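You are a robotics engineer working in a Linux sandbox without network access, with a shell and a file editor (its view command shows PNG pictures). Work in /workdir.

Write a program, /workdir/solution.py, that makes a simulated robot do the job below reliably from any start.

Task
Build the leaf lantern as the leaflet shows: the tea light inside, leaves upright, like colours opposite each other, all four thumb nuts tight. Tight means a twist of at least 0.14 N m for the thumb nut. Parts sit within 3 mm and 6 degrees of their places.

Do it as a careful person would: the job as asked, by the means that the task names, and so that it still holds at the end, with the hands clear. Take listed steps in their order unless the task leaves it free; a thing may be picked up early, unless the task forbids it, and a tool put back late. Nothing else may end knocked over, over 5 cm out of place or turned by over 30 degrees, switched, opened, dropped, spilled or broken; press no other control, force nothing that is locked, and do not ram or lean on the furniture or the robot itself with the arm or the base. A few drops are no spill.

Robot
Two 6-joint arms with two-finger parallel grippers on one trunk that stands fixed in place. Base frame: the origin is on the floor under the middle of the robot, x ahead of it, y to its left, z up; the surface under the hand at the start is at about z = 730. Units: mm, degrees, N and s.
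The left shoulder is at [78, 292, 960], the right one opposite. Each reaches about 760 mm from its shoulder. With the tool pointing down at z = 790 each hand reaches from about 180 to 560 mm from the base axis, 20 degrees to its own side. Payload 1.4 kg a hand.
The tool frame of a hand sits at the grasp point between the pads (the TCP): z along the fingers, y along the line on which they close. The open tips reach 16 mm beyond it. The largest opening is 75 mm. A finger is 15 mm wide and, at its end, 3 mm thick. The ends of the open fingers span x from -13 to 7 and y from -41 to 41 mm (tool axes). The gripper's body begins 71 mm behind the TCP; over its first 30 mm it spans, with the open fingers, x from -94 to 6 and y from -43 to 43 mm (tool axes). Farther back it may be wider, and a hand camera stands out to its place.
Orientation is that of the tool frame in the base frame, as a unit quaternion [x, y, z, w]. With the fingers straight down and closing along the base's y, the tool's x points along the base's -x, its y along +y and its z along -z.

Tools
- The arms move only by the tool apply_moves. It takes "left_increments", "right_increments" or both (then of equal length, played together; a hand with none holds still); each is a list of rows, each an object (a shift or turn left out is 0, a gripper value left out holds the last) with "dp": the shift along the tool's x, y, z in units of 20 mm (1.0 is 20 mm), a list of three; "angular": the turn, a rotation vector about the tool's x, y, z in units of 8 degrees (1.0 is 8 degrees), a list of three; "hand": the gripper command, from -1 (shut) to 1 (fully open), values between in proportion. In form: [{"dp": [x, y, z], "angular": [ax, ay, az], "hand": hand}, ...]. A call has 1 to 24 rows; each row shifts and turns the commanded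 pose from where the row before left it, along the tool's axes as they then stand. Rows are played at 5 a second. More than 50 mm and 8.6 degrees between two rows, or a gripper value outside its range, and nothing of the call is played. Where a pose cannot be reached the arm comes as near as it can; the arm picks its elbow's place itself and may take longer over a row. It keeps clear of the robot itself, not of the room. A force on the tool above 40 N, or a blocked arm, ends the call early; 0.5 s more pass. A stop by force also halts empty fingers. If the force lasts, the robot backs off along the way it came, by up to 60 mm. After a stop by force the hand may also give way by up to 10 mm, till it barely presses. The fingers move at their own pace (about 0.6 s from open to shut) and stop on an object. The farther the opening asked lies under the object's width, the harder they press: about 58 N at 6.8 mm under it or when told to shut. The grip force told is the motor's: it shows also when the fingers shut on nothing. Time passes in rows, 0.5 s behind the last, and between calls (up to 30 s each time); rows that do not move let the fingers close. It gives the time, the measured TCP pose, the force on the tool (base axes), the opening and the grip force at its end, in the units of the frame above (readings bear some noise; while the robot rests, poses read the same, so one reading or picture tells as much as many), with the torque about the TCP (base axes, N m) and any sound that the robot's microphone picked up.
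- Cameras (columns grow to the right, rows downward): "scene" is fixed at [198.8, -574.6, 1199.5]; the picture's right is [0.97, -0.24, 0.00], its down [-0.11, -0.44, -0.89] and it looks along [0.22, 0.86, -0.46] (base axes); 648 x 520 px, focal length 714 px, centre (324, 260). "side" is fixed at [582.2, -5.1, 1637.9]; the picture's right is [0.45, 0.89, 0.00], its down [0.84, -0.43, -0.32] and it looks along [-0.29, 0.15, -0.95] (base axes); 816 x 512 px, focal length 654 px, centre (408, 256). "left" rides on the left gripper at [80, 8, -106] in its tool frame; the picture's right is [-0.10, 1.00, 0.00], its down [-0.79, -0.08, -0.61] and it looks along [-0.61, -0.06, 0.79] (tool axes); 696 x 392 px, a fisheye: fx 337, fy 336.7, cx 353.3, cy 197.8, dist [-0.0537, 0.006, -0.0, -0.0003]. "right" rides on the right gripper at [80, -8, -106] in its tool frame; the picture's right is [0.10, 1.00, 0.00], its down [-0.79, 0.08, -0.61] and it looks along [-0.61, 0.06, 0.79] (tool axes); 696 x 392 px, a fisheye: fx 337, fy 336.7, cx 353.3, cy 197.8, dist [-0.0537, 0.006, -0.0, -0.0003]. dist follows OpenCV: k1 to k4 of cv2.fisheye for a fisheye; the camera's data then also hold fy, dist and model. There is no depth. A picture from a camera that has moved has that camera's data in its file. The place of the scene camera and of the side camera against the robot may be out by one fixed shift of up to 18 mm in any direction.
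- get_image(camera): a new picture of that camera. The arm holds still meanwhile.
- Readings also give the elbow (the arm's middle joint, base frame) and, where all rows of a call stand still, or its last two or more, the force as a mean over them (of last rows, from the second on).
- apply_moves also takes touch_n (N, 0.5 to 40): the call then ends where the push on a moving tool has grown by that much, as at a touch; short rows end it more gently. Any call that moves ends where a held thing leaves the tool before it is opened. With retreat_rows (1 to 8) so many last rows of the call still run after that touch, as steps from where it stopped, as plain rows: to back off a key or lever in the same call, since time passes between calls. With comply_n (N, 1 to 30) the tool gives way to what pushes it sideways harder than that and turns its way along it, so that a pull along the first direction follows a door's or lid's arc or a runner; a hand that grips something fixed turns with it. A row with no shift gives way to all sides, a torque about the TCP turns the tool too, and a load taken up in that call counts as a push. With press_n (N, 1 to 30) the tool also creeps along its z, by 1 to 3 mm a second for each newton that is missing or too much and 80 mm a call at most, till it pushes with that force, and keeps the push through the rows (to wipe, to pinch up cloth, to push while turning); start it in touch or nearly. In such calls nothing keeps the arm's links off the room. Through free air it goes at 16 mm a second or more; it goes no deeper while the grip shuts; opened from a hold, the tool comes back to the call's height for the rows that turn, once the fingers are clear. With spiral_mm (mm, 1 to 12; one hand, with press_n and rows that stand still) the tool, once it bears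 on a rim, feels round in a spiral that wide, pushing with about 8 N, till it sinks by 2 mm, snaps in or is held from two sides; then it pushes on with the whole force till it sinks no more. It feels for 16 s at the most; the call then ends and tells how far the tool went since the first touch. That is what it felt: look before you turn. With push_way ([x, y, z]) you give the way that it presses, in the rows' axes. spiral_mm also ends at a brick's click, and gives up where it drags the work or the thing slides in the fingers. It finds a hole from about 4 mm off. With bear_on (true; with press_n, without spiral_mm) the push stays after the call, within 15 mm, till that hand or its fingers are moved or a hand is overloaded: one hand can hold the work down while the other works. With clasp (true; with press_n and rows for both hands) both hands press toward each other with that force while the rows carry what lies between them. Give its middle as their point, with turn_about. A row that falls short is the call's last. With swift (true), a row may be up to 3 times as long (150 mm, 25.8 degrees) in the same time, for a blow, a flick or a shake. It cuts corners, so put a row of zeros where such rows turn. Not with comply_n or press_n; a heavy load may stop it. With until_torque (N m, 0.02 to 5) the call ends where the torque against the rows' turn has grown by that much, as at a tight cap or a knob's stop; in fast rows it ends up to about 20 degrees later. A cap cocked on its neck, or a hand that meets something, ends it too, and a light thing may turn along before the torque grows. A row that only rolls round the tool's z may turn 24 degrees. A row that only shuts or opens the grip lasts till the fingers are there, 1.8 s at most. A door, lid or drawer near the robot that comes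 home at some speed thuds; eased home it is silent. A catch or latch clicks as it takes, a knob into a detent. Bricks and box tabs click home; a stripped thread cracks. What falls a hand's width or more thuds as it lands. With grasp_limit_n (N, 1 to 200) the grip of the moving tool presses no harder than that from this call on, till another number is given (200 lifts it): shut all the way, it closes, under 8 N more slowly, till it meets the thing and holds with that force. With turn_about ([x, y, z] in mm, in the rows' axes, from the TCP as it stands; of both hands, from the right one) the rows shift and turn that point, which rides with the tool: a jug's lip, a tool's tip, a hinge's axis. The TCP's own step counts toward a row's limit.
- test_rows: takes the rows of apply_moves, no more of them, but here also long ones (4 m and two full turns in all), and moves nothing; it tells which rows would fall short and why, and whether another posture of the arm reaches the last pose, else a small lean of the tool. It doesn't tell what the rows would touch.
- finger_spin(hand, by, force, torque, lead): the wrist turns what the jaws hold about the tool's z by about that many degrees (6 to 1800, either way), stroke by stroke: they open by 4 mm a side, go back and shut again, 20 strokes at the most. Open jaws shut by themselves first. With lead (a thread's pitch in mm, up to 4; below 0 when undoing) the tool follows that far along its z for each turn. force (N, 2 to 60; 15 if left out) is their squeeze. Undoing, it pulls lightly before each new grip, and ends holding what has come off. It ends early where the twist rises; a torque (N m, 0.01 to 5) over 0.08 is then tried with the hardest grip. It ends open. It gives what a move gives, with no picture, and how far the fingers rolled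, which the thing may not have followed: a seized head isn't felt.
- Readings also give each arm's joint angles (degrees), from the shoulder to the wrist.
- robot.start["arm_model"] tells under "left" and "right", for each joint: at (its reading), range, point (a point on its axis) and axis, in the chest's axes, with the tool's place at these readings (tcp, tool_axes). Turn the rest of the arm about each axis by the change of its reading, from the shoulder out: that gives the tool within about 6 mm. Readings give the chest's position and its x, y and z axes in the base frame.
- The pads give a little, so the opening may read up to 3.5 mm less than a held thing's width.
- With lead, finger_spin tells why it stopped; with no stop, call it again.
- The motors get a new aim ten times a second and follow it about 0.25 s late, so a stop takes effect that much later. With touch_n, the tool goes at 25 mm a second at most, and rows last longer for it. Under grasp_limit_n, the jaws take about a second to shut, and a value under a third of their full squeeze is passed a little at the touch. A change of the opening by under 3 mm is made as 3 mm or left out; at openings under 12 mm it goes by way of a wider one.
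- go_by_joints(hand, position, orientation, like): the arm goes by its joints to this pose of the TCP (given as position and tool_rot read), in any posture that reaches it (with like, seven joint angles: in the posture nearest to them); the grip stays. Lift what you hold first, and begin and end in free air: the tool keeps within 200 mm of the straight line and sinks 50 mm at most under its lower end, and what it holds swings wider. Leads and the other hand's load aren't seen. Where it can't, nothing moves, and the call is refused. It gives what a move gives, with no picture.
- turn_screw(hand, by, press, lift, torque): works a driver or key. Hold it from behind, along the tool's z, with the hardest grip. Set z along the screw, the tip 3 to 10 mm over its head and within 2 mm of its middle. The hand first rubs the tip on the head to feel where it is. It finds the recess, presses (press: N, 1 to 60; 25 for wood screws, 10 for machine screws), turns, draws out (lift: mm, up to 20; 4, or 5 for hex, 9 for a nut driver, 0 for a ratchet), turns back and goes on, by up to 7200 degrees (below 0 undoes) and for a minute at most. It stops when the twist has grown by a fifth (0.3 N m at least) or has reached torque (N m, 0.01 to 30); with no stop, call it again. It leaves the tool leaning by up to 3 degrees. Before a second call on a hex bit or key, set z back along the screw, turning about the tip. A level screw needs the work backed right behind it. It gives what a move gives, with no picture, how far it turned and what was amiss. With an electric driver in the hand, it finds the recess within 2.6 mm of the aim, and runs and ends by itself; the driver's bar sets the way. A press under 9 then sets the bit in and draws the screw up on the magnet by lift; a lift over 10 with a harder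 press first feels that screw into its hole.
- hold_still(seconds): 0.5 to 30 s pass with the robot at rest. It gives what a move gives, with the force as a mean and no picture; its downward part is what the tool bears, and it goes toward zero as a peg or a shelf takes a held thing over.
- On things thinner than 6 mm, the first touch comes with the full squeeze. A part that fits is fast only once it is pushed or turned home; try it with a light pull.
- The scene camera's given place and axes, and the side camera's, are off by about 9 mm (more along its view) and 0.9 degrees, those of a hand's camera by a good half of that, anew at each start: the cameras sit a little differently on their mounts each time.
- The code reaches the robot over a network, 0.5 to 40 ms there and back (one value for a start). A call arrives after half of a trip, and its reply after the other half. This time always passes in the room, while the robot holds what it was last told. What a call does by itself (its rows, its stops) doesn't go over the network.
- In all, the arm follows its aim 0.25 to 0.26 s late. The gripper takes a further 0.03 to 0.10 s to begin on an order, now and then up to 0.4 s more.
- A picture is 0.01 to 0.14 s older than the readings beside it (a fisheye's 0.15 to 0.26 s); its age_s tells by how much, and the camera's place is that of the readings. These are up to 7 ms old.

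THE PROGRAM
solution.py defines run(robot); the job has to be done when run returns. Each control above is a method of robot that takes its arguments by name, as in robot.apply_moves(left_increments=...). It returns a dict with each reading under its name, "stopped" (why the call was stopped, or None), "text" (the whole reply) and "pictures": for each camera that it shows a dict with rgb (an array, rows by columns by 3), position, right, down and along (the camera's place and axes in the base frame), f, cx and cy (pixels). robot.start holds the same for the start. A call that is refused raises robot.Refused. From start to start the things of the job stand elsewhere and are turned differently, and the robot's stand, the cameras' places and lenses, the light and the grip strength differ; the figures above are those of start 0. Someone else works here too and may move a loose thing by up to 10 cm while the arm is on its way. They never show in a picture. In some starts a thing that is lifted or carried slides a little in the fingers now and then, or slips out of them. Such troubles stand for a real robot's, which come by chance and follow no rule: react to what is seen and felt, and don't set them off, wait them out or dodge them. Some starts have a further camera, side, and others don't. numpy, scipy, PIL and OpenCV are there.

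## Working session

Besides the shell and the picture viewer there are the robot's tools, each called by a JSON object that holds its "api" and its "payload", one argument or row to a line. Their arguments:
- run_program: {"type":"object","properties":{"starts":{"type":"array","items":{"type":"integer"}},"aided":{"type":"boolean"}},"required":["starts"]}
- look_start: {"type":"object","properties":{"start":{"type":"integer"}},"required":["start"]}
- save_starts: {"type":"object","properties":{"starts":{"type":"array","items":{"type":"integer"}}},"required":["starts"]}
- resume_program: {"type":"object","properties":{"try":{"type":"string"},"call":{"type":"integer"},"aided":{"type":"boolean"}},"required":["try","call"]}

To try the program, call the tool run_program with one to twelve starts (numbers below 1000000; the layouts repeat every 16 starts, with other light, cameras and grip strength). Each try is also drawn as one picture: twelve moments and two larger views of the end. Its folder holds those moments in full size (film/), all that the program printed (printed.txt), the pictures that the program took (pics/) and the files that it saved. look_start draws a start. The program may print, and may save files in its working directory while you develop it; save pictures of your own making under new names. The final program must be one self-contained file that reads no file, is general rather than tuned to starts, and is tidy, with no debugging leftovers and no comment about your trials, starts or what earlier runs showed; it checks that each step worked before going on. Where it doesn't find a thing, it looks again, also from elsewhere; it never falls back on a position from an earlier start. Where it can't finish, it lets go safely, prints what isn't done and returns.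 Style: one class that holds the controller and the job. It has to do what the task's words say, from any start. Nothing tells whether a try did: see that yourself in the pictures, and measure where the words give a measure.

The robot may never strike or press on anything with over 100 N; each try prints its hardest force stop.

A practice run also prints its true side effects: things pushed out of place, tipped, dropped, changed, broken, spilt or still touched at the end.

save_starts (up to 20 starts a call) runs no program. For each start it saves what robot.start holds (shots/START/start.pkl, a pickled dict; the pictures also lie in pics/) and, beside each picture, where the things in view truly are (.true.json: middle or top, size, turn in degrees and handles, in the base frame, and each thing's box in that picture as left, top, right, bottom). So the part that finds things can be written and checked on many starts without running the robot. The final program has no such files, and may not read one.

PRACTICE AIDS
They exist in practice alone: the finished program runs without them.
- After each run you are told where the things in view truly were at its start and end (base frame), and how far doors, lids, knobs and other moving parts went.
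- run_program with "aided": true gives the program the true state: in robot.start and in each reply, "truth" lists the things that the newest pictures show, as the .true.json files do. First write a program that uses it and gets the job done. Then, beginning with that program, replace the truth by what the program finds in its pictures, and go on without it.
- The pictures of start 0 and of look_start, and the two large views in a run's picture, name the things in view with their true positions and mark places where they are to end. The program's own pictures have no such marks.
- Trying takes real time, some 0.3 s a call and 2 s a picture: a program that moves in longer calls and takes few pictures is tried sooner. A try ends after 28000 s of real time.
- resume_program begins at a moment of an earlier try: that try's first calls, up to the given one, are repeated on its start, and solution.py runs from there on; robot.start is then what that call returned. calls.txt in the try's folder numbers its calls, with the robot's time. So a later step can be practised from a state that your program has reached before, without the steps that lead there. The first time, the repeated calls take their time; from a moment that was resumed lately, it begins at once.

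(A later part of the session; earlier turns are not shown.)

```bash
cd /workdir; wc -l src/*; cat src/a_geometry.py src/b1_kit.py
```

```text
   228 src/a_geometry.py
   209 src/b1_kit.py
    55 src/b2_arm.py
   249 src/c_class.py
   239 src/d_vision.py
   219 src/e_find.py
    95 src/f_survey.py
   189 src/g_plan.py
   240 src/h_handle.py
   115 src/i_nuts.py
   116 src/j_job.py
     4 src/z_run.py
  1958 total
"""Builds the leaf lantern with two arms, guided by the cameras on the hands.

All poses are 4 x 4 matrices in mm. The frame of the job is the robot's base frame with the
work board fixed in it; every look fits the outlines of the known parts to the pictures, which
gives the true pose of the hands and of the parts, whatever the arms' own readings say.
"""
from contextlib import suppress
from copy import copy
from functools import lru_cache
from itertools import islice, product
from types import SimpleNamespace

import cv2
import numpy as np
from scipy.linalg import block_diag
from scipy.spatial import ConvexHull, cKDTree
from scipy.spatial.transform import Rotation

HANDS = ("left", "right")
OTHER = {"left": "right", "right": "left"}
SIDE = {"left": 1, "right": -1}
X, Y, Z = np.eye(3)


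# ---------------------------------------------------------------------------- poses

def turn(vector):
    """Rotation matrix of a rotation vector in degrees."""
    return cv2.Rodrigues(np.radians(np.asarray(vector, float)))[0]


def turn_of(matrix):
    """Rotation vector, in degrees, of a rotation matrix or a pose."""
    return Rotation.from_matrix(matrix[:3, :3]).as_rotvec(degrees=True)


def pose(position=(0, 0, 0), rotation=np.eye(3)):
    result = np.eye(4)
    result[:3, :3], result[:3, 3] = rotation, position
    return result


def upright(position, yaw=0.0):
    return pose(position, turn(Z * yaw))


def pointing(position, yaw=0.0, tilt=0.0, roll=0.0):
    """Tool pose: fingers down, tilted toward the heading yaw and rolled about that heading."""
    return pose(position, turn(Z * yaw) @ turn(X * roll) @ turn(-Y * tilt) @ np.diag([-1.0, 1, -1]))


def inverse(frame):
    return pose(-frame[:3, :3].T @ frame[:3, 3], frame[:3, :3].T)


def place(frame, points):
    return np.asarray(points, float) @ frame[:3, :3].T + frame[:3, 3]


def shifted(frame, shift):
    return pose(frame[:3, 3] + shift, frame[:3, :3])


def nudged(frame, twist):
    """The frame shifted and turned along its own axes."""
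    return frame @ pose(twist[:3], turn(twist[3:]))


def twist_between(start, end):
    step = inverse(start) @ end
    return np.r_[step[:3, 3], turn_of(step)]


def between(start, end, share):
    return nudged(start, share * twist_between(start, end))


def carried_spread(frame, doubt):
    """Covariance of a pose whose doubt is given along and about the axes of a frame fixed in it."""
    rotation, lever = frame[:3, :3], np.cross(frame[:3, 3], np.radians(frame[:3, :3].T)).T
    effect = np.block([[rotation, lever], [np.zeros((3, 3)), rotation]])
    return effect @ np.diag(np.square(doubt)) @ effect.T


def yaw_of(frame):
    return np.degrees(np.arctan2(frame[1, 0], frame[0, 0]))


def lean_of(frame):
    return np.degrees(np.arccos(np.clip(frame[2, 2], -1, 1)))


def wrap(angle, period=360.0):
    return (angle + period / 2) % period - period / 2


def length(vectors):
    return np.linalg.norm(vectors, axis=-1)


def unit(vectors):
    return vectors / (length(vectors)[..., None] + 1e-12)


def circle(count):
    angles = (np.arange(count) + 0.5) * 2 * np.pi / count
    return np.stack([np.cos(angles), np.sin(angles), 0 * angles], 1)


# ---------------------------------------------------------------------------- lenses

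def project(lens, points):
    """Pixels of points given in a camera's frame."""
    x, y, z = np.moveaxis(points, -1, 0)
    if lens.get("model") != "fisheye":
        z = np.maximum(z, 1e-6)
        return np.stack([lens["f"] * x / z + lens["cx"], lens["f"] * y / z + lens["cy"]], -1)
    radius = np.hypot(x, y) + 1e-9
    angle = np.minimum(np.arctan2(radius, z), 1.6)
    scale = angle * np.polyval([*lens["dist"][::-1], 1], angle ** 2) / radius
    return np.stack([lens["f"] * scale * x + lens["cx"], lens["fy"] * scale * y + lens["cy"]], -1)


def camera_pose(picture):
    axes = np.array([picture["right"], picture["down"], picture["along"]]).T
    return pose(picture["position"], Rotation.from_matrix(axes).as_matrix())


# ---------------------------------------------------------------------------- shapes
# A shape is a list of pieces. An edge sample is a row of point, tangent and the normals of the
# two faces that meet there; a barrel is a round wall, whose outline depends on the viewpoint; a
# solid is a convex lump that hides what lies behind it.

def edge(start, end, face, other_face, step=3.0):
    start, end = np.array(start, float), np.array(end, float)
    count = max(1, int(length(end - start) / step))
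    points = start + (np.arange(count)[:, None] + 1) / (count + 1) * (end - start)
    return [("edge", np.hstack([points, np.tile(np.r_[unit(end - start), face, other_face], (count, 1))]))]


def rim(corners, height, facing=1, step=3.0):
    """Edges of a level polygon: anticlockwise round a lump, clockwise round a hollow."""
    pieces = []
    for a, b in zip(corners, np.roll(corners, -1, 0)):
        a, b = np.r_[a, height], np.r_[b, height]
        pieces += edge(a, b, unit(np.cross(b - a, Z)), facing * Z, step)
    return pieces


def rectangle(half_x, half_y, x=0.0, y=0.0):
    return np.array([[-1, -1], [1, -1], [1, 1], [-1, 1]]) * [half_x, half_y] + [x, y]


def uprights(corners, low, high, step=3.0):
    pieces = []
    for before, here, after in zip(np.roll(corners, 1, 0), corners, np.roll(corners, -1, 0)):
        faces = [unit(np.cross(np.r_[side, 0], Z)) for side in (here - before, after - here)]
        pieces += edge(np.r_[here, low], np.r_[here, high], *faces, step)
    return pieces


def solid(points):
    points = np.array(points, float)
    planes = np.unique(ConvexHull(points).equations.round(6), axis=0)
    middle = (points.min(0) + points.max(0)) / 2
    return [("solid", SimpleNamespace(points=points, planes=planes, middle=middle, radius=length(points - middle).max()))]


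def lump(corners, low, high):
    return solid([[*corner, z] for corner in corners for z in (low, high)])


def block(corners, low, high, step=3.0):
    return rim(corners, high, 1, step) + rim(corners, low, -1, step) + uprights(corners, low, high, step) + lump(corners, low, high)


def ring(radius, height, facing=1, outward=1, x=0.0, y=0.0, step=2.0):
    out = circle(max(8, int(2 * np.pi * radius / step)))
    return [("edge", np.hstack([radius * out + [x, y, height], np.cross(Z, out), outward * out, 0 * out + facing * Z]))]


def barrel(radius, low, high, x=0.0, y=0.0, step=3.0):
    count = max(2, int((high - low) / step))
    heights = low + (high - low) * (np.arange(count) + 1) / (count + 1)
    return [("barrel", np.array([[x, y, z, radius] for z in heights]))] + lump(radius * circle(12)[:, :2] + [x, y], low, high)


def drum(radius, low, high, step=2.0):
    return ring(radius, high, 1, step=step) + ring(radius, low, -1, step=step) + barrel(radius, low, high, step=step)


def shape(pieces, dark=False):
    def of(kind):
        return [piece for name, piece in pieces if name == kind]
    return SimpleNamespace(edges=np.vstack(of("edge") + [np.zeros((0, 12))]), barrels=np.vstack(of("barrel") + [np.zeros((0, 4))]),
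                           solids=of("solid"), dark=dark)


def outline(form, eye):
    """Points, tangents and outward directions (zero on a crease) of the edges that face the eye, and which are dark inside."""
    points, tangents, one, two = np.split(form.edges, 4, 1)
    sight = unit(eye - points)
    first, second = (sight * one).sum(1), (sight * two).sum(1)
    seen = np.maximum(first, second) > 0.03
    outward = (one + two) * (np.minimum(first, second) < 0)[:, None]
    axis, radius = form.barrels[:, :3], form.barrels[:, 3:]
    toward = (eye - axis) * [1, 1, 0]
    cosine = np.minimum(radius / (length(toward)[:, None] + 1e-9), 1)
    walls = [unit(toward) * cosine + side * np.cross(Z, unit(toward)) * np.sqrt(1 - cosine ** 2) for side in (1, -1)]
    return (np.vstack([points[seen], *(axis + radius * wall for wall in walls)]), np.vstack([tangents[seen], np.tile(Z, (2 * len(axis), 1))]),
            np.vstack([outward[seen], *walls]), np.repeat([form.dark, False], [seen.sum(), 2 * len(axis)]))


def hidden(form, eye, points, margin):
    """Which points the shape, grown by the margin, hides from the eye (all in its own frame)."""
    result = np.zeros(len(points), bool)
    rays = points - eye
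    squares = (rays ** 2).sum(1)
    for body in form.solids:
        share = np.clip(rays @ (body.middle - eye) / squares, 0, 1)
        near = np.nonzero(length(eye + share[:, None] * rays - body.middle) < body.radius + 2 * abs(margin))[0]
        if len(near):
            slope = rays[near] @ body.planes[:, :3].T
            slope[np.abs(slope) < 1e-9] = 1e-9
            crossing = (margin - body.planes @ np.r_[eye, 1]) / slope
            enter = np.where(slope < 0, crossing, 0).max(1)
            result[near] |= enter < np.minimum(np.where(slope > 0, crossing, 1).min(1), 1)
    return result


# ---------------------------------------------------------------------------- the kit
# Each part has its origin in the middle of its foot. The board's is in the middle of its top.

BOARD_TOP = 739.0                           # about; in the robot's frame
BOARD, TABLE = np.array([175.0, 360.0]), -9.0  # half the board's size, and the height of the table under it
MAT = np.array([55.0, 0.0, 1.0])            # middle of the mat's top on the board
BASE_TOP, SEAT, ROD_TIP = 15.0, 11.0, 126.0  # heights on the base: its top, its hollows, the rods' tips
CORNERS = rectangle(50, 50)                 # the rods
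POST_HEIGHT, PANE_HEIGHT, NUT_HEIGHT, DOME_PLUG = 100.0, 98.0, 14.1, 10.0
ROOF_PLATE, ROOF_HEIGHT, COLLAR = 5.7, 21.8, 26.0
ROOF_SEAT = SEAT + POST_HEIGHT
NUT_DOWN = ROOF_SEAT + ROOF_PLATE
NUT_LEAD_IN, NUT_GRIP, PITCH = 3.4, 4.0, 1.0  # how far a nut slips on unturned, how high the fingertips hold it, its thread
CELL = 1.5                                  # grid on which things are searched for
PAD = np.array([0.0, 0.0, 7.0])             # middle of the pads in the tool frame


def board_shape():
    return shape(rim(rectangle(95, 95, *MAT[:2]), MAT[2], step=4) + rim(rectangle(*BOARD), 0, step=12))


def room_shape():
    """The racks, and the leaflet that leans back behind the board."""
    pieces = lump(rectangle(18, 108, -50, 232.5), 0, 12)
    for y in (-265, -205):
        pieces += lump(rectangle(83, 6, 62.5, y), 0, 21)
    for step in range(12):
        pieces += lump(rectangle(80, 360, 280 + 13 * step), TABLE, 25 * step + 15)
    return shape(pieces)


def base_shape():
    pieces = block(rectangle(66, 66), 0, BASE_TOP)
    for x, y in CORNERS:
        pieces += barrel(3, BASE_TOP, ROD_TIP - 10, x, y, step=4) + barrel(3, ROD_TIP - 10, ROD_TIP - 1, x, y, step=1.5)
    return shape(pieces, dark=True)


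def post_shape():
    quarter = np.array([[-10, -10], [-2.2, -10], [-2.2, -6], [2.2, -6], [2.2, -10]])
    section = np.vstack([quarter @ turn(Z * angle)[:2, :2].T for angle in (0, 90, 180, 270)])
    square = rectangle(10, 10)
    return shape(rim(section, POST_HEIGHT, 1, 2) + rim(section, 0, -1, 2) + uprights(square, 0, POST_HEIGHT)
                 + lump(square, 0, POST_HEIGHT), dark=True)


def pane_shape():
    return shape(block(rectangle(43, 1.5), 0, PANE_HEIGHT), dark=True)


def roof_shape():
    pieces = block(rectangle(66, 66), 0, ROOF_PLATE) + barrel(COLLAR, ROOF_PLATE, ROOF_HEIGHT)
    pieces += ring(19.9, ROOF_HEIGHT, outward=-1) + ring(COLLAR, ROOF_HEIGHT)
    return shape(pieces, dark=True)


def nut_shape():
    bore = ring(3.3, NUT_HEIGHT, outward=-1, step=1) + ring(3.3, 0, -1, -1, step=1)
    return shape(drum(10.8, 4, NUT_HEIGHT, 1.5) + bore + ring(6.8, 0, -1, step=2.5) + barrel(6.8, 0, 4))


def light_shape():
    return shape(drum(18.3, 0, 16) + lump(3.5 * circle(6)[:, :2], 16, 33))


def dome_shape():
    cap = np.vstack([29 * circle(16) + (DOME_PLUG + 1) * Z, 8 * circle(16) + 21.5 * Z])
    return shape(ring(29, DOME_PLUG + 1) + ring(5.5, 36.7, step=1) + barrel(6, 22, 36, step=1.5) + solid(cap)
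                 + lump(18 * circle(12)[:, :2], 0, DOME_PLUG))


def platform_shape():
    """The front of the robot, in its own frame."""
    pieces = lump(rectangle(155, 410), BOARD_TOP, 863)
    for side in (-1, 1):
        pieces += lump(65 * circle(12)[:, :2] + [60, 300 * side], 868, 1030)
    return shape(pieces)


def gripper_shape(opening):
    """The outlines of the fingers as the hand's own camera sees them, and the bulk of the hand."""
    pieces = []
    for side in (-1, 1):
        def at(x, y, z):
            return np.array([x, side * (opening / 2 + y), z])
        tip, knuckle, root = at(7, 2.89, 16), at(7.1, 7.65, -11.7), at(7.05, 21.95, -46.1)
        pieces += edge(tip, knuckle, X, side * Y, 1.5) + edge(knuckle, root, X, side * Y, 1.5)
        pieces += edge(at(-19, 0.15, -1), at(-48, 2.05, -33), -side * Y, -X + Z, 1.5)
        pieces += edge(at(7, 1.3, 16), at(7, 2.5, 16), X, Z)
        pieces += solid([tip, knuckle, at(7, 0, 16), at(-8, 0, 16), at(-8, 3, 16), at(7, 0, -11.7), at(-29, 1, -11.7), at(-29, 6, -11.7)])
        pieces += solid([knuckle, at(7, 0, -11.7), at(-29, 1, -11.7), at(-29, 6, -11.7), *(at(x, y, -51) for x in (-70, 7) for y in (3, 24))])
        pieces += solid([at(x, y, z) for x in (-94, 7) for y in (3, 25) for z in (-50, -71)])
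    pieces += lump(rectangle(50, 44, -44), -101, -68) + lump(36 * circle(8)[:, :2] + [-44, 0], -260, -101)
    pieces += lump(rectangle(38, 12, 30), -132, -108)
    return shape(pieces, dark=True)


def skin(form, spacing=6.0):
    """Points that cover the solids of a shape."""
    points = []
    for body in form.solids:
        for a, b, c in body.points[ConvexHull(body.points).simplices]:
            count = int(max(length(b - a), length(c - a), length(c - b)) / spacing) + 1
            shares = np.array([(i, j) for i in range(count + 1) for j in range(count + 1 - i)]) / count
            points.append(a + shares @ [b - a, c - a])
    points = np.vstack(points)
    return points[np.unique((points / (0.6 * spacing)).round(), axis=0, return_index=True)[1]]


@lru_cache(maxsize=None)
def gripper_skin(opening):
    return skin(shape([("solid", body) for body in gripper_shape(opening).solids] + lump(rectangle(17, 24, 82), -126, -90)))


def grip(height, tilt, yaw=0.0, roll=0.0):
    """Tool pose in a part's frame with the middle of the pads at that height."""
    return pointing(height * Z, yaw, tilt, roll) @ pose(-PAD)


def grip_above(height, tilt, yaw=0.0):
    """The same, with the lowest corner of the fingers at that height."""
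    return grip(height + 9 * np.cos(np.radians(tilt)) + 7.5 * abs(np.sin(np.radians(tilt))), tilt, yaw)


def squared(tool):
    """The grip that this one turns into once the part is free to lie flat against the pads."""
    pads = tool @ pose(PAD)
    return pose(pads[:3, 3], turn(np.degrees(np.cross(pads[:3, 1], unit(pads[:3, 1] * [1, 1, 0])))) @ pads[:3, :3]) @ pose(-PAD)


def centred(tool, square):
    """The same for a grip as it was seen, with the part's axis midway between the pads and, if it is square, a face flat on them."""
    pads = tool @ pose(PAD)
    across = unit(pads[:3, 1] * [1, 1, 0]).round(0 if square else 9)
    return pose(pads[:3, 3] - (pads[:3, 3] @ across) * across, turn(np.degrees(np.cross(pads[:3, 1], across))) @ pads[:3, :3]) @ pose(-PAD)


def stance(top, height, symmetry):
    """The level outline that a part shows at that height when it stands upright."""
    edges = shape(top).edges
    return SimpleNamespace(edges=edges, height=height, radius=length(edges[:, :2]).max(), yaws=list(np.arange(0, symmetry, 2.5)) or [0.0])


def kind(form, title, material, jaws, rise, lift, symmetry, grips, upright_stance, leans=(), waist=0.0, paint=None):
    """What the robot needs to know about a kind of part.

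    jaws holds what they read on it, what they need to go round it, and to leave it; they come down to it from rise mm above; lift
    frees it from where it stands; it looks the same after a turn of symmetry degrees; grips are pairs of a cost and a tool pose in its
    frame. When it has fallen, it rests at one of the leans, and is taken at the height of its waist. paint are points of its material."""
    points = skin(form)
    middle = (points.min(0) + points.max(0)) / 2
    if paint is None:
        paint = points[np.linspace(0, len(points) - 1, 50).astype(int)]
        paint = paint - 1.5 * unit(paint - middle)
    return SimpleNamespace(form=form, skin=points, middle=middle, small=length(points - middle).max() < 40, title=title, material=material,
                           paint=paint, width=jaws[0], opening=jaws[1], release=jaws[2], rise=rise, lift=lift, grips=grips,
                           turns=[upright([0, 0, 0], yaw) for yaw in range(0, 360, symmetry)], stance=upright_stance, leans=(0, *leans), waist=waist)


def leaning(kind, tool):
    """How a part, held with this grip, stands on the board: a small one leans as far as the hand needs to stay clear of the board."""
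    tilt = np.degrees(np.arctan2(-tool[2, 0], -tool[2, 2]))
    lean = pose(rotation=turn(kind.small * (tilt - np.clip(tilt, -30, 44)) * tool[:3, 1]))
    return shifted(lean, -min(place(lean, kind.skin)[:, 2].min(), place(lean @ tool, gripper_skin(kind.release))[:, 2].min() - 1.5) * Z)


def seat(frame, entry=0.0, hover=25.0, parent="base", sweep=0, free=False):
    """A place for a part. From entry mm above, it is guided; it comes down from hover mm above; there it is turned by sweep degrees.
    On a free one it may stand turned any way."""
    return SimpleNamespace(frame=frame, entry=entry, hover=hover, parent=parent, sweep=sweep, free=free)


TILTS = (0, 10, 20, 30, 40, -15, -30)
PLATE = rim(rectangle(66, 66), 0, step=CELL)
COLLAR_GRIPS = [(abs(t - 20) / 5, grip_above(ROOF_PLATE + 2.5, t, yaw)) for t in TILTS[:5] for yaw in range(0, 360, 15)]
KINDS = {
    "base": kind(base_shape(), "base", "black", (5, 24, 22), 55, 0, 360,
                 [(abs(t - 20) / 5, pose([*corner, 0]) @ grip(90, t, np.degrees(np.arctan2(*-corner[::-1])) + yaw))
                  for t in TILTS[:5] for corner in CORNERS for yaw in range(-75, 76, 25)], stance(PLATE, BASE_TOP, 90)),
    "lantern": kind(base_shape(), "lantern", "black", (50.5, 70, 66), 35, 8, 360,
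                    [(cost, pose(ROOF_SEAT * Z) @ tool) for cost, tool in COLLAR_GRIPS], stance(PLATE, ROOF_SEAT + ROOF_PLATE, 90)),
    "light": kind(light_shape(), "tea light", "white", (35.5, 52, 41), 45, 45, 15,
                  [(abs(t - 10) / 5, grip_above(5, t)) for t in (*TILTS, 25, 35)], stance(ring(18.3, 0, step=1), 16, 0), (90, 132), 8,
                  np.vstack([radius * circle(12) + 15 * Z for radius in (8, 12, 16)])),
    "post": kind(post_shape(), "post", "black", (19.3, 35, 30), 48, 45, 90,
                 [(abs(t - 20) / 5 + (h - 70) / 5, grip(h, t)) for t in range(0, 51, 5) for h in (70, 84)],
                 stance(rim(rectangle(10, 10), 0, step=1), POST_HEIGHT, 90), (90,), 76),
    "pane": kind(pane_shape(), "pane", "black", (2.1, 22, 14), 32, 36, 180,
                 [(abs(t - 15) / 5, grip(86, t)) for t in range(0, 51, 5)]
                 + [(abs(t - 15) / 5 + 4 + abs(roll), grip(90, t, 0, roll)) for t in (5, 15, 25) for roll in range(-19, 20, 2)],
                 None, (90,), paint=shape(rim(rectangle(40, 46, 0, 49), 0, step=7)).edges[:, [0, 2, 1]]),
    "roof": kind(roof_shape(), "roof", "black", (50.5, 70, 64), 45, 45, 90,
                 [entry for k, entry in enumerate(COLLAR_GRIPS) if k % 24 < 6], stance(PLATE, ROOF_PLATE, 90), (180,)),
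    "nut": kind(nut_shape(), "thumb nut", "brass", (20, 35, 32), 45, 45, 15, [(abs(t - 10) / 4, grip_above(NUT_GRIP, t)) for t in TILTS],
                stance(ring(10.8, 0, step=1), NUT_HEIGHT, 0), (90, 180), 9),
    "dome": kind(dome_shape(), "dome", "brass", (11, 28, 24), 45, 45, 15, [(abs(t - 15) / 5, grip_above(24, t)) for t in TILTS],
                 stance(ring(29, 0, step=1), DOME_PLUG + 1, 0), (45, 130), 30),
}
POSTS, PANES, NUTS = ([f"{name}{k}" for k in range(4)] for name in ("post", "pane", "nut"))
LIGHT_SEAT = seat(pose(12 * Z), 3, 120)
POST_SEATS = [seat(pose([*CORNERS[k], SEAT]), ROD_TIP - SEAT, 125) for k in (1, 2, 0, 3)]
PANE_SEATS = [seat(upright([x, y, SEAT], 90 * (y == 0)), POST_HEIGHT, 110) for x, y in ((50, 0), (0, 50), (0, -50), (-50, 0))]
NUT_SEATS = [seat(pose([*CORNERS[k], ROD_TIP - NUT_LEAD_IN]), NUT_LEAD_IN, 18, sweep=60) for k in (1, 3, 2, 0)]
PIN_SPOTS = [turn(Z * yaw) @ [53, along, NUT_DOWN] for yaw in (0, 90, 180, 270) for along in (-20, 0, 20)]
RACK_SLOTS = [seat(upright([-5 + 45 * k, -235, 0], 90), 21, 32, None) for k in range(4)]
ROOF_PLACE = seat(pose(ROOF_SEAT * Z), ROD_TIP - ROOF_SEAT, 25)
DOME_SEAT = seat(pose((ROOF_SEAT + ROOF_HEIGHT - DOME_PLUG) * Z), DOME_PLUG, 22)
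```

```bash
cd /workdir; cat src/b2_arm.py src/c_class.py
```

```text
# ---------------------------------------------------------------------------- the arms

SHOULDER = np.array([60.1, 300.0, 959.9])
SHOULDER_OFFSET, UPPER_ARM, FOREARM, WRIST_LINK, ELBOW_BEND = 20.0, 264.0, 252.2, 74.0, 13.76
WRIST = np.array([-44.0, 0.0, -166.3])      # in the tool frame
JOINT_LOW, JOINT_HIGH = np.array([-140, -85, 5, -85, 8, -108]), np.array([140, 112, 170, 86, 172, 108])


def joints_of(hand, tool):
    """Joint angles for a tool pose in the robot's frame, and about how many mm it is from a limit."""
    wrist = place(tool, WRIST) - SHOULDER * [1, SIDE[hand], 1]
    heading = np.degrees(np.arctan2(wrist[1], wrist[0]))
    axes = turn(-Z * heading) @ tool[:3, :3]
    pitch = np.arctan2(-axes[2, 2], axes[0, 2])
    out = np.hypot(*wrist[:2]) - SHOULDER_OFFSET - WRIST_LINK * np.cos(pitch)
    up = wrist[2] + WRIST_LINK * np.sin(pitch)
    span = np.hypot(out, up)
    elbow = np.arccos(np.clip((span ** 2 - UPPER_ARM ** 2 - FOREARM ** 2) / (2 * UPPER_ARM * FOREARM), -1, 1))
    lift = np.arctan2(out, up) - np.arctan2(FOREARM * np.sin(elbow), UPPER_ARM + FOREARM * np.cos(elbow))
    back = -np.array([np.sin(pitch), 0, np.cos(pitch)]) @ axes
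    lift, elbow, pitch, swing, roll = np.degrees([lift, elbow, pitch, np.arcsin(axes[1, 2]), np.arctan2(-back[1], back[0])])
    elbow += ELBOW_BEND
    angles = np.array([heading, lift, elbow, pitch + 90 - lift - elbow, 90 - swing, roll])
    return angles, min(UPPER_ARM + FOREARM - span, 4 * np.minimum(angles - JOINT_LOW, JOINT_HIGH - angles).min())


def tool_of(hand, angles):
    """Tool pose in the robot's frame for these joint angles."""
    heading, lift, elbow, bend, swing, roll = angles
    slopes = np.radians([lift, lift + elbow - ELBOW_BEND, lift + elbow + bend])
    links = np.array([UPPER_ARM, FOREARM, WRIST_LINK])
    wrist = turn(Z * heading) @ [SHOULDER_OFFSET + links @ np.sin(slopes), 0, links @ np.cos(slopes)]
    axes = turn(Z * heading) @ turn(Y * (lift + elbow + bend)) @ turn(X * (swing - 90)) @ turn(Z * roll)
    return pose(SHOULDER * [1, SIDE[hand], 1] + wrist - axes @ WRIST, axes)


def arm_balls(hand, tool, opening):
    """Centres and radii of balls that cover an arm, in the robot's frame."""
    heading, lift, elbow, bend = joints_of(hand, tool)[0][:4]
    slopes = np.radians([lift, lift + elbow - ELBOW_BEND, lift + elbow + bend])
    links = np.c_[np.sin(slopes), 0 * slopes, np.cos(slopes)] * np.c_[[UPPER_ARM, FOREARM, WRIST_LINK]]
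    steps = np.cumsum(np.repeat(links / np.c_[[6, 6, 2]], [6, 6, 2], 0), 0) + SHOULDER_OFFSET * X
    centres = place(upright(SHOULDER * [1, SIDE[hand], 1], heading), steps)
    own = np.array([[x, side * y, z, radius] for side in (-1, 1) for x, y, z, radius in (
        (-3, opening / 2, 0, 19), (-15, opening / 2 + 5, -38, 30), (-60, opening / 2 + 5, -55, 30), (-15, 22, -85, 38), (-70, 22, -85, 38),
        (-44, 0, -130, 45), (30, 0, -120, 20), (82, 6, -108, 32))])
    return np.vstack([np.c_[centres, np.full(len(centres), 55)], np.c_[place(tool, own[:, :3]), own[:, 3]]])


def meets_robot(tool, opening):
    """Whether a hand at this pose, in the robot's frame, would come nearer to the trunk or a shoulder than the arms allow."""
    x, y, z = place(tool, gripper_skin(round(opening))).T
    return ((x < 169) & (z < 877) | (np.hypot(x - SHOULDER[0], np.abs(y) - SHOULDER[1]) < 75) & (z < 1030)).any()


# An arm is off by: fixed offsets of its joints, their play and sag at the present posture, the
# place of the robot against the board, and the place of the fingers on the wrist.
ARM_DOUBT = np.array([0.3, 0.5, 0.5, 2.5, 2.0, 3.0, 0.12, 0.04, 0.07, 0.13, 0.13, 0.1,
                      25, 25, 4, 0.5, 0.7, 4, 0.8, 0.8, 0.8, 0.2, 0.2, 0.2])
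PLAY_RANGE = np.array([0.5, 25, 25, 25, 25, 25])     # joint travel over which the play is forgotten
LOOK_DOUBT = np.array([0.2, 0.2, 0.2, 0.04, 0.04, 0.04])
IN_GRIP = np.array([0.6, 0.3, 0.6, 0.4, 1.5, 0.6])   # how a thing can move between the pads
SEATED = np.array([0.4, 0.4, 0.4, 0.3, 0.3, 0.8])    # how a part can move in its seat
ON_ROD = np.array([0.1, 0.1, 0.4, 0.05, 0.05, 0.01])  # how a nut can move on its rod
FLAT = np.array([1.0, 1.0, 0.02, 0.01, 0.01, 1.0])   # how a thing that lies flat can move
TIPPED = np.array([1.0, 1.0, 0.3, 0.3, 0.3, 1.0])    # and one that lies across an edge
PROPPED = np.array([1.0, 1.0, 1.0, 1.5, 1.5, 1.5])   # and one that leans on something
FULL_SQUEEZE, NUT_SQUEEZE = 200, 50         # in N; under the second, the fingers slip on a nut before its thread is harmed
TIGHT = 0.27                                # twist for the nuts in N m, with a margin for the friction in the joints
FREE_TURNS = 5.5                            # turns that a nut surely runs before it meets the roof
TRIES = 8

# Poses of the left hand, as position, heading and tilt in the robot's frame; the right one mirrors them.
REST = ((290, 420, 970), 0, 0)
VANTAGES = (((400, 280, 940), 0, 5), ((420, 100, 940), 0, 10), ((350, 30, 940), 5, 8), ((310, 150, 950), -10, 12),
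            ((260, 150, 950), -90, -10), ((440, 180, 940), -75, 10), ((420, 360, 950), -80, 0),
            ((270, 330, 950), -90, -10), ((250, 20, 945), -80, 0), ((340, 110, 930), -35, 20), ((300, 150, 950), 70, 0), ((300, 330, 950), 0, -5))


def mirrored(hand, position, yaw, tilt):
    return pointing(np.multiply(position, [1, SIDE[hand], 1]), SIDE[hand] * yaw, tilt)


def lying(parent, local, slack, rest=None):
    """How a part lies: on what, in which pose, how freely, and about which pose it stays if it does."""
    return {"parent": parent, "local": local, "slack": slack, "rest": rest}


def seated(seat):
    return lying(seat.parent, seat.frame, ON_ROD) if seat.sweep else lying(seat.parent, seat.frame, SEATED, seat.frame)


class LanternBuilder:
    """The controller of both arms, and the job."""

    class Trouble(Exception):
        """A step did not work."""

    def __init__(self, robot):
        self.robot, self.reply = robot, robot.start
        self.parts, self.arms, self.missing = {}, {}, {}
        self.site, self.red, self.handled = pose(MAT), set(), None
        self.twists, self.turned, self.barred = {name: [] for name in NUTS}, dict.fromkeys(NUTS, 0.0), []
        for hand in HANDS:
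            reading = self.reading(hand)
            self.arms[hand] = SimpleNamespace(
                aim=reading, angles=joints_of(hand, reading)[0], opening=None, offsets=np.zeros(6), play=np.zeros(6),
                stand=np.eye(4), tool=np.eye(4), spread=np.diag(ARM_DOUBT ** 2), mount=None, load=None, held_width=0.0, release=0.0,
                watching=False)
            self.add(hand, None, reading)
        self.note(robot.start)

    # ------------------------------------------------------------------------ where the hands truly are

    def reading(self, hand):
        return pose(self.reply[hand + "_position"], Rotation.from_quat(self.reply[hand + "_tool_rot"]).as_matrix())

    def width(self, hand):
        return self.reply[hand + "_grip_width"]

    def true_pose(self, hand, reading, change=np.zeros(24)):
        """Where the tool is, over the board, when it reads like this."""
        arm = self.arms[hand]
        angles = joints_of(hand, reading)[0]
        bent = inverse(tool_of(hand, angles)) @ tool_of(hand, angles + arm.offsets + arm.play + change[:6] + change[6:12])
        return nudged(np.eye(4), change[12:18]) @ arm.stand @ reading @ bent @ nudged(arm.tool, change[18:])

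    def reading_for(self, hand, goal, rounds=3):
        reading = inverse(self.arms[hand].stand) @ goal
        for _ in range(rounds):
            reading = reading @ inverse(self.true_pose(hand, reading)) @ goal
        return reading

    def sensitivity(self, hand):
        reading = self.reading(hand)
        here = self.true_pose(hand, reading)
        return np.array([twist_between(here, self.true_pose(hand, reading, 0.01 * change)) for change in np.eye(24)]).T / 0.01

    def expected(self, hand):
        effect = self.sensitivity(hand)
        return self.true_pose(hand, self.reading(hand)), effect @ self.arms[hand].spread @ effect.T + np.diag(LOOK_DOUBT ** 2)

    def learn(self, hand, mean, spread):
        """Kalman update of the arm's errors with the pose that a look has given the hand."""
        arm, seen = self.arms[hand], self.parts[hand]
        gain = arm.spread @ self.sensitivity(hand).T @ np.linalg.inv(spread)
        change = gain @ twist_between(mean, seen.local)
        arm.spread = arm.spread - gain @ (spread - seen.spread) @ gain.T
        arm.offsets, arm.play = arm.offsets + change[:6], arm.play + change[6:12]
        arm.stand, arm.tool = nudged(np.eye(4), change[12:18]) @ arm.stand, nudged(arm.tool, change[18:])

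    def note(self, reply):
        """Takes in the readings of a reply."""
        self.reply = reply
        for hand, arm in self.arms.items():
            angles = joints_of(hand, self.reading(hand))[0]
            kept = np.ones(24)
            kept[6:12] = np.exp(-np.maximum(np.abs(angles - arm.angles) - 0.05, 0) / PLAY_RANGE)
            arm.angles, arm.play = angles, arm.play * kept[6:12]
            arm.spread = arm.spread * np.outer(kept, kept) + np.diag((1 - kept ** 2) * ARM_DOUBT ** 2)
            self.parts[hand].local = self.true_pose(hand, self.reading(hand))
            if arm.opening is None or abs(arm.opening - self.width(hand)) > 0.4:
                arm.opening = self.width(hand)
                self.parts[hand].form = gripper_shape(arm.opening)

    # ------------------------------------------------------------------------ moving

    def run_rows(self, hand, aims, opening=None, rest=1, pace=35.0, swing=8.0, **options):
        """Leads the commanded pose through these poses."""
        arm = self.arms[hand]
        steps, last = [], arm.aim
        for aim in aims:
            twist = twist_between(last, aim)
            count = int(max(length(twist[:3]) / pace, length(twist[3:]) / swing)) + 1
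            steps += [between(last, aim, (k + 1) / count) for k in range(count)]
            last = aim
        steps += [last] * rest
        while steps:
            batch, steps = steps[:24], steps[24:]
            twists = [twist_between(a, b) for a, b in zip([arm.aim] + batch, batch)]
            rows = [{"dp": (twist[:3] / 20).round(6).tolist(), "angular": (twist[3:] / 8).round(6).tolist()} for twist in twists]
            if opening is not None:
                rows[0]["hand"] = float(np.clip(opening / 37.5 - 1, -1, 1))
            self.note(self.robot.apply_moves(**{hand + "_increments": rows}, **options))
            cut_short = self.reply["stopped"] or any("out of reach" in key for key in self.reply)
            arm.aim = self.reading(hand) if cut_short else batch[-1]
            self.check_load(hand)
            if cut_short:
                self.bar(hand, self.true_pose(hand, last), f"did not get there: {self.reply['stopped'] or 'out of reach'}")

    def bar(self, hand, goal, reason):
        """Gives up on a pose; later plans keep away from it."""
        self.barred.append((hand, goal))
        raise self.Trouble(f"the {hand} hand {reason}")

    def check_load(self, hand):
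        name = self.arms[hand].load
        if name and (self.width(hand) < self.arms[hand].held_width - 1.4 or "left the tool" in (self.reply["stopped"] or "")):
            self.arms[hand].load = None
            self.lose(name, "slipped out of the fingers")

    def go(self, hand, goal, **options):
        self.run_rows(hand, [self.reading_for(hand, goal)], **options)

    def set_opening(self, hand, opening, **options):
        self.run_rows(hand, [], opening, **options)

    def correct(self, hand, goal, gain=1.0, **options):
        """A short move from where the hand truly is, which keeps the lead of the command over the tool."""
        here = self.where(hand)
        if length((goal - here)[:2, 3]) > 65:
            raise self.Trouble(f"the {hand} hand is far from its work")
        step = inverse(self.reading_for(hand, here)) @ self.reading_for(hand, between(here, goal, gain))
        self.run_rows(hand, [self.arms[hand].aim @ step], **options)

    # ------------------------------------------------------------------------ keeping clear

    def skyline(self, margin, without=(), floor=TABLE, extra=()):
        """Height of what stands around, grown sideways by the margin, as a function of points."""
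        bodies = [np.c_[rectangle(*BOARD), np.zeros(4)], np.c_[rectangle(95, 95, *MAT[:2]), np.ones(4)], *extra]
        for name, part in self.parts.items():
            if not set(self.chain(name)) & {*HANDS, *without}:
                bodies += [place(self.where(name), body.points) for body in part.form.solids]
        heights, corner = np.full((901, 1301), TABLE, np.float32), np.array([500, 650])
        for points in sorted(bodies, key=lambda points: points[:, 2].max()):
            cv2.fillConvexPoly(heights, cv2.convexHull((16 * (points[:, :2] + corner)[:, ::-1]).astype(np.int32)), points[:, 2].max(), shift=4)
        heights = np.maximum(cv2.dilate(heights, cv2.getStructuringElement(cv2.MORPH_ELLIPSE, (2 * margin + 1,) * 2)), floor)

        def height(points):
            cells = np.clip((points[..., :2] + corner + 0.5).astype(int), 0, [900, 1300])
            return heights[cells[..., 0], cells[..., 1]]
        return height

    def bulk(self, hand, opening):
        """Points all over the hand and its load, in the tool frame."""
        loads = [place(inverse(self.where(hand)) @ self.where(name), part.kind.skin)
                 for name, part in self.parts.items() if hand in list(self.chain(name))[1:]]
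        return np.vstack([gripper_skin(round(opening)), *loads])

    @staticmethod
    def headroom(bulk, goals, skyline):
        return min((points[:, 2] - skyline(points)).min() for points in (place(goal, bulk) for goal in goals))

    def reach(self, hand, goals):
        """About how many mm the hardest of these poses lies within the arm's reach."""
        return min(joints_of(hand, self.reading_for(hand, goal, 1))[1] for goal in goals)

    def gaps(self, hand, goals, others, openings=(75, 75)):
        """Distances between the arms, with this hand at each of the goals and the other one at each of the others."""
        mine = np.array([self.balls(hand, goal, openings[0]) for goal in goals])[:, None, :, None]
        theirs = np.array([self.balls(OTHER[hand], goal, openings[1]) for goal in others])[:, None]
        return np.array([(length(balls[..., :3] - theirs[..., :3]) - balls[..., 3] - theirs[..., 3]).min((1, 2)) for balls in mine])

    def balls(self, hand, goal, opening):
        balls = arm_balls(hand, self.reading_for(hand, goal, 1), opening)
        balls[:, :3] = place(self.arms[hand].stand, balls[:, :3])
        return np.vstack([balls, np.r_[place(goal, 25 * Z), 85]]) if self.arms[hand].load else balls

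    def park(self, hand):
        rest = mirrored(hand, *REST)
        if length(twist_between(rest, self.arms[hand].aim)) > 20:
            self.travel(hand, self.true_pose(hand, rest), clearance=-np.inf)

    def make_room(self, hand, goals, opening=75, clearance=28):
        if self.gaps(hand, goals, [self.where(OTHER[hand])], (opening, self.width(OTHER[hand]))).min() < clearance:
            self.park(OTHER[hand])

    def travel(self, hand, goal, opening=None, clearance=28):
        """Takes the hand from one pose in free air to another, on an arc over whatever is in between.

        The other hand gives way first, if it would be passed with less than that clearance."""
        if length(twist_between(goal, self.where(hand))) < 12 and (opening is None or abs(opening - self.width(hand)) < 2):
            return
        aim, self.arms[hand].watching = self.reading_for(hand, goal), False
        start, end = joints_of(hand, self.arms[hand].aim)[0], joints_of(hand, aim)[0]
        span = self.width(hand) if opening is None else opening
        bulk, tight, wide = self.bulk(hand, span), self.skyline(1), self.skyline(10, floor=28)
        shares = np.linspace(0, 1, 41)[1:, None]
        best = (np.inf, None)
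        for rise, ramp, draw in [(0, 1, 0)] + [(rise, ramp, draw) for rise in (6, 12, 20, 30) for ramp in (0.4, 0.15) for draw in (0, 0.7)]:
            if rise >= best[0]:
                break
            arch = np.minimum(np.minimum(shares, 1 - shares) / ramp, 1)
            onward = shares if rise == 0 else np.clip((shares - 0.3 * ramp) / (1 - 0.6 * ramp), 0, 1)
            path = start + onward * (end - start) + arch * rise * np.array([0, -1, draw * 0.5, draw * 0.5, 0, 0])
            path = [tool_of(hand, angles) for angles in np.clip(path, JOINT_LOW, JOINT_HIGH)]
            points = np.array([place(self.true_pose(hand, step), bulk) for step in path])
            cost = rise + 2 * np.clip(12 - (points[..., 2] - wide(points)).min(1), 0, 25).sum()
            if cost < best[0] and (points[..., 2] > tight(points)).all() and not any(meets_robot(step, span) for step in path[2:]):
                best = (cost, path)
        if best[1] is None:
            raise self.Trouble(f"there is no free way for the {hand} hand")
        self.make_room(hand, [self.true_pose(hand, step) for step in best[1][3::2]], span, clearance)
        aims, last = [], self.arms[hand].aim
        for step, following in zip(best[1], best[1][1:]):
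            twist = twist_between(last, following)
            if length(twist[:3]) > 30 or length(twist[3:]) > 7.5:
                aims.append(step)
                last = step
        self.run_rows(hand, aims + [aim], opening)
        if length(twist_between(aim, self.reading(hand))[:3]) > 7:
            self.arms[hand].aim = self.reading(hand)
```

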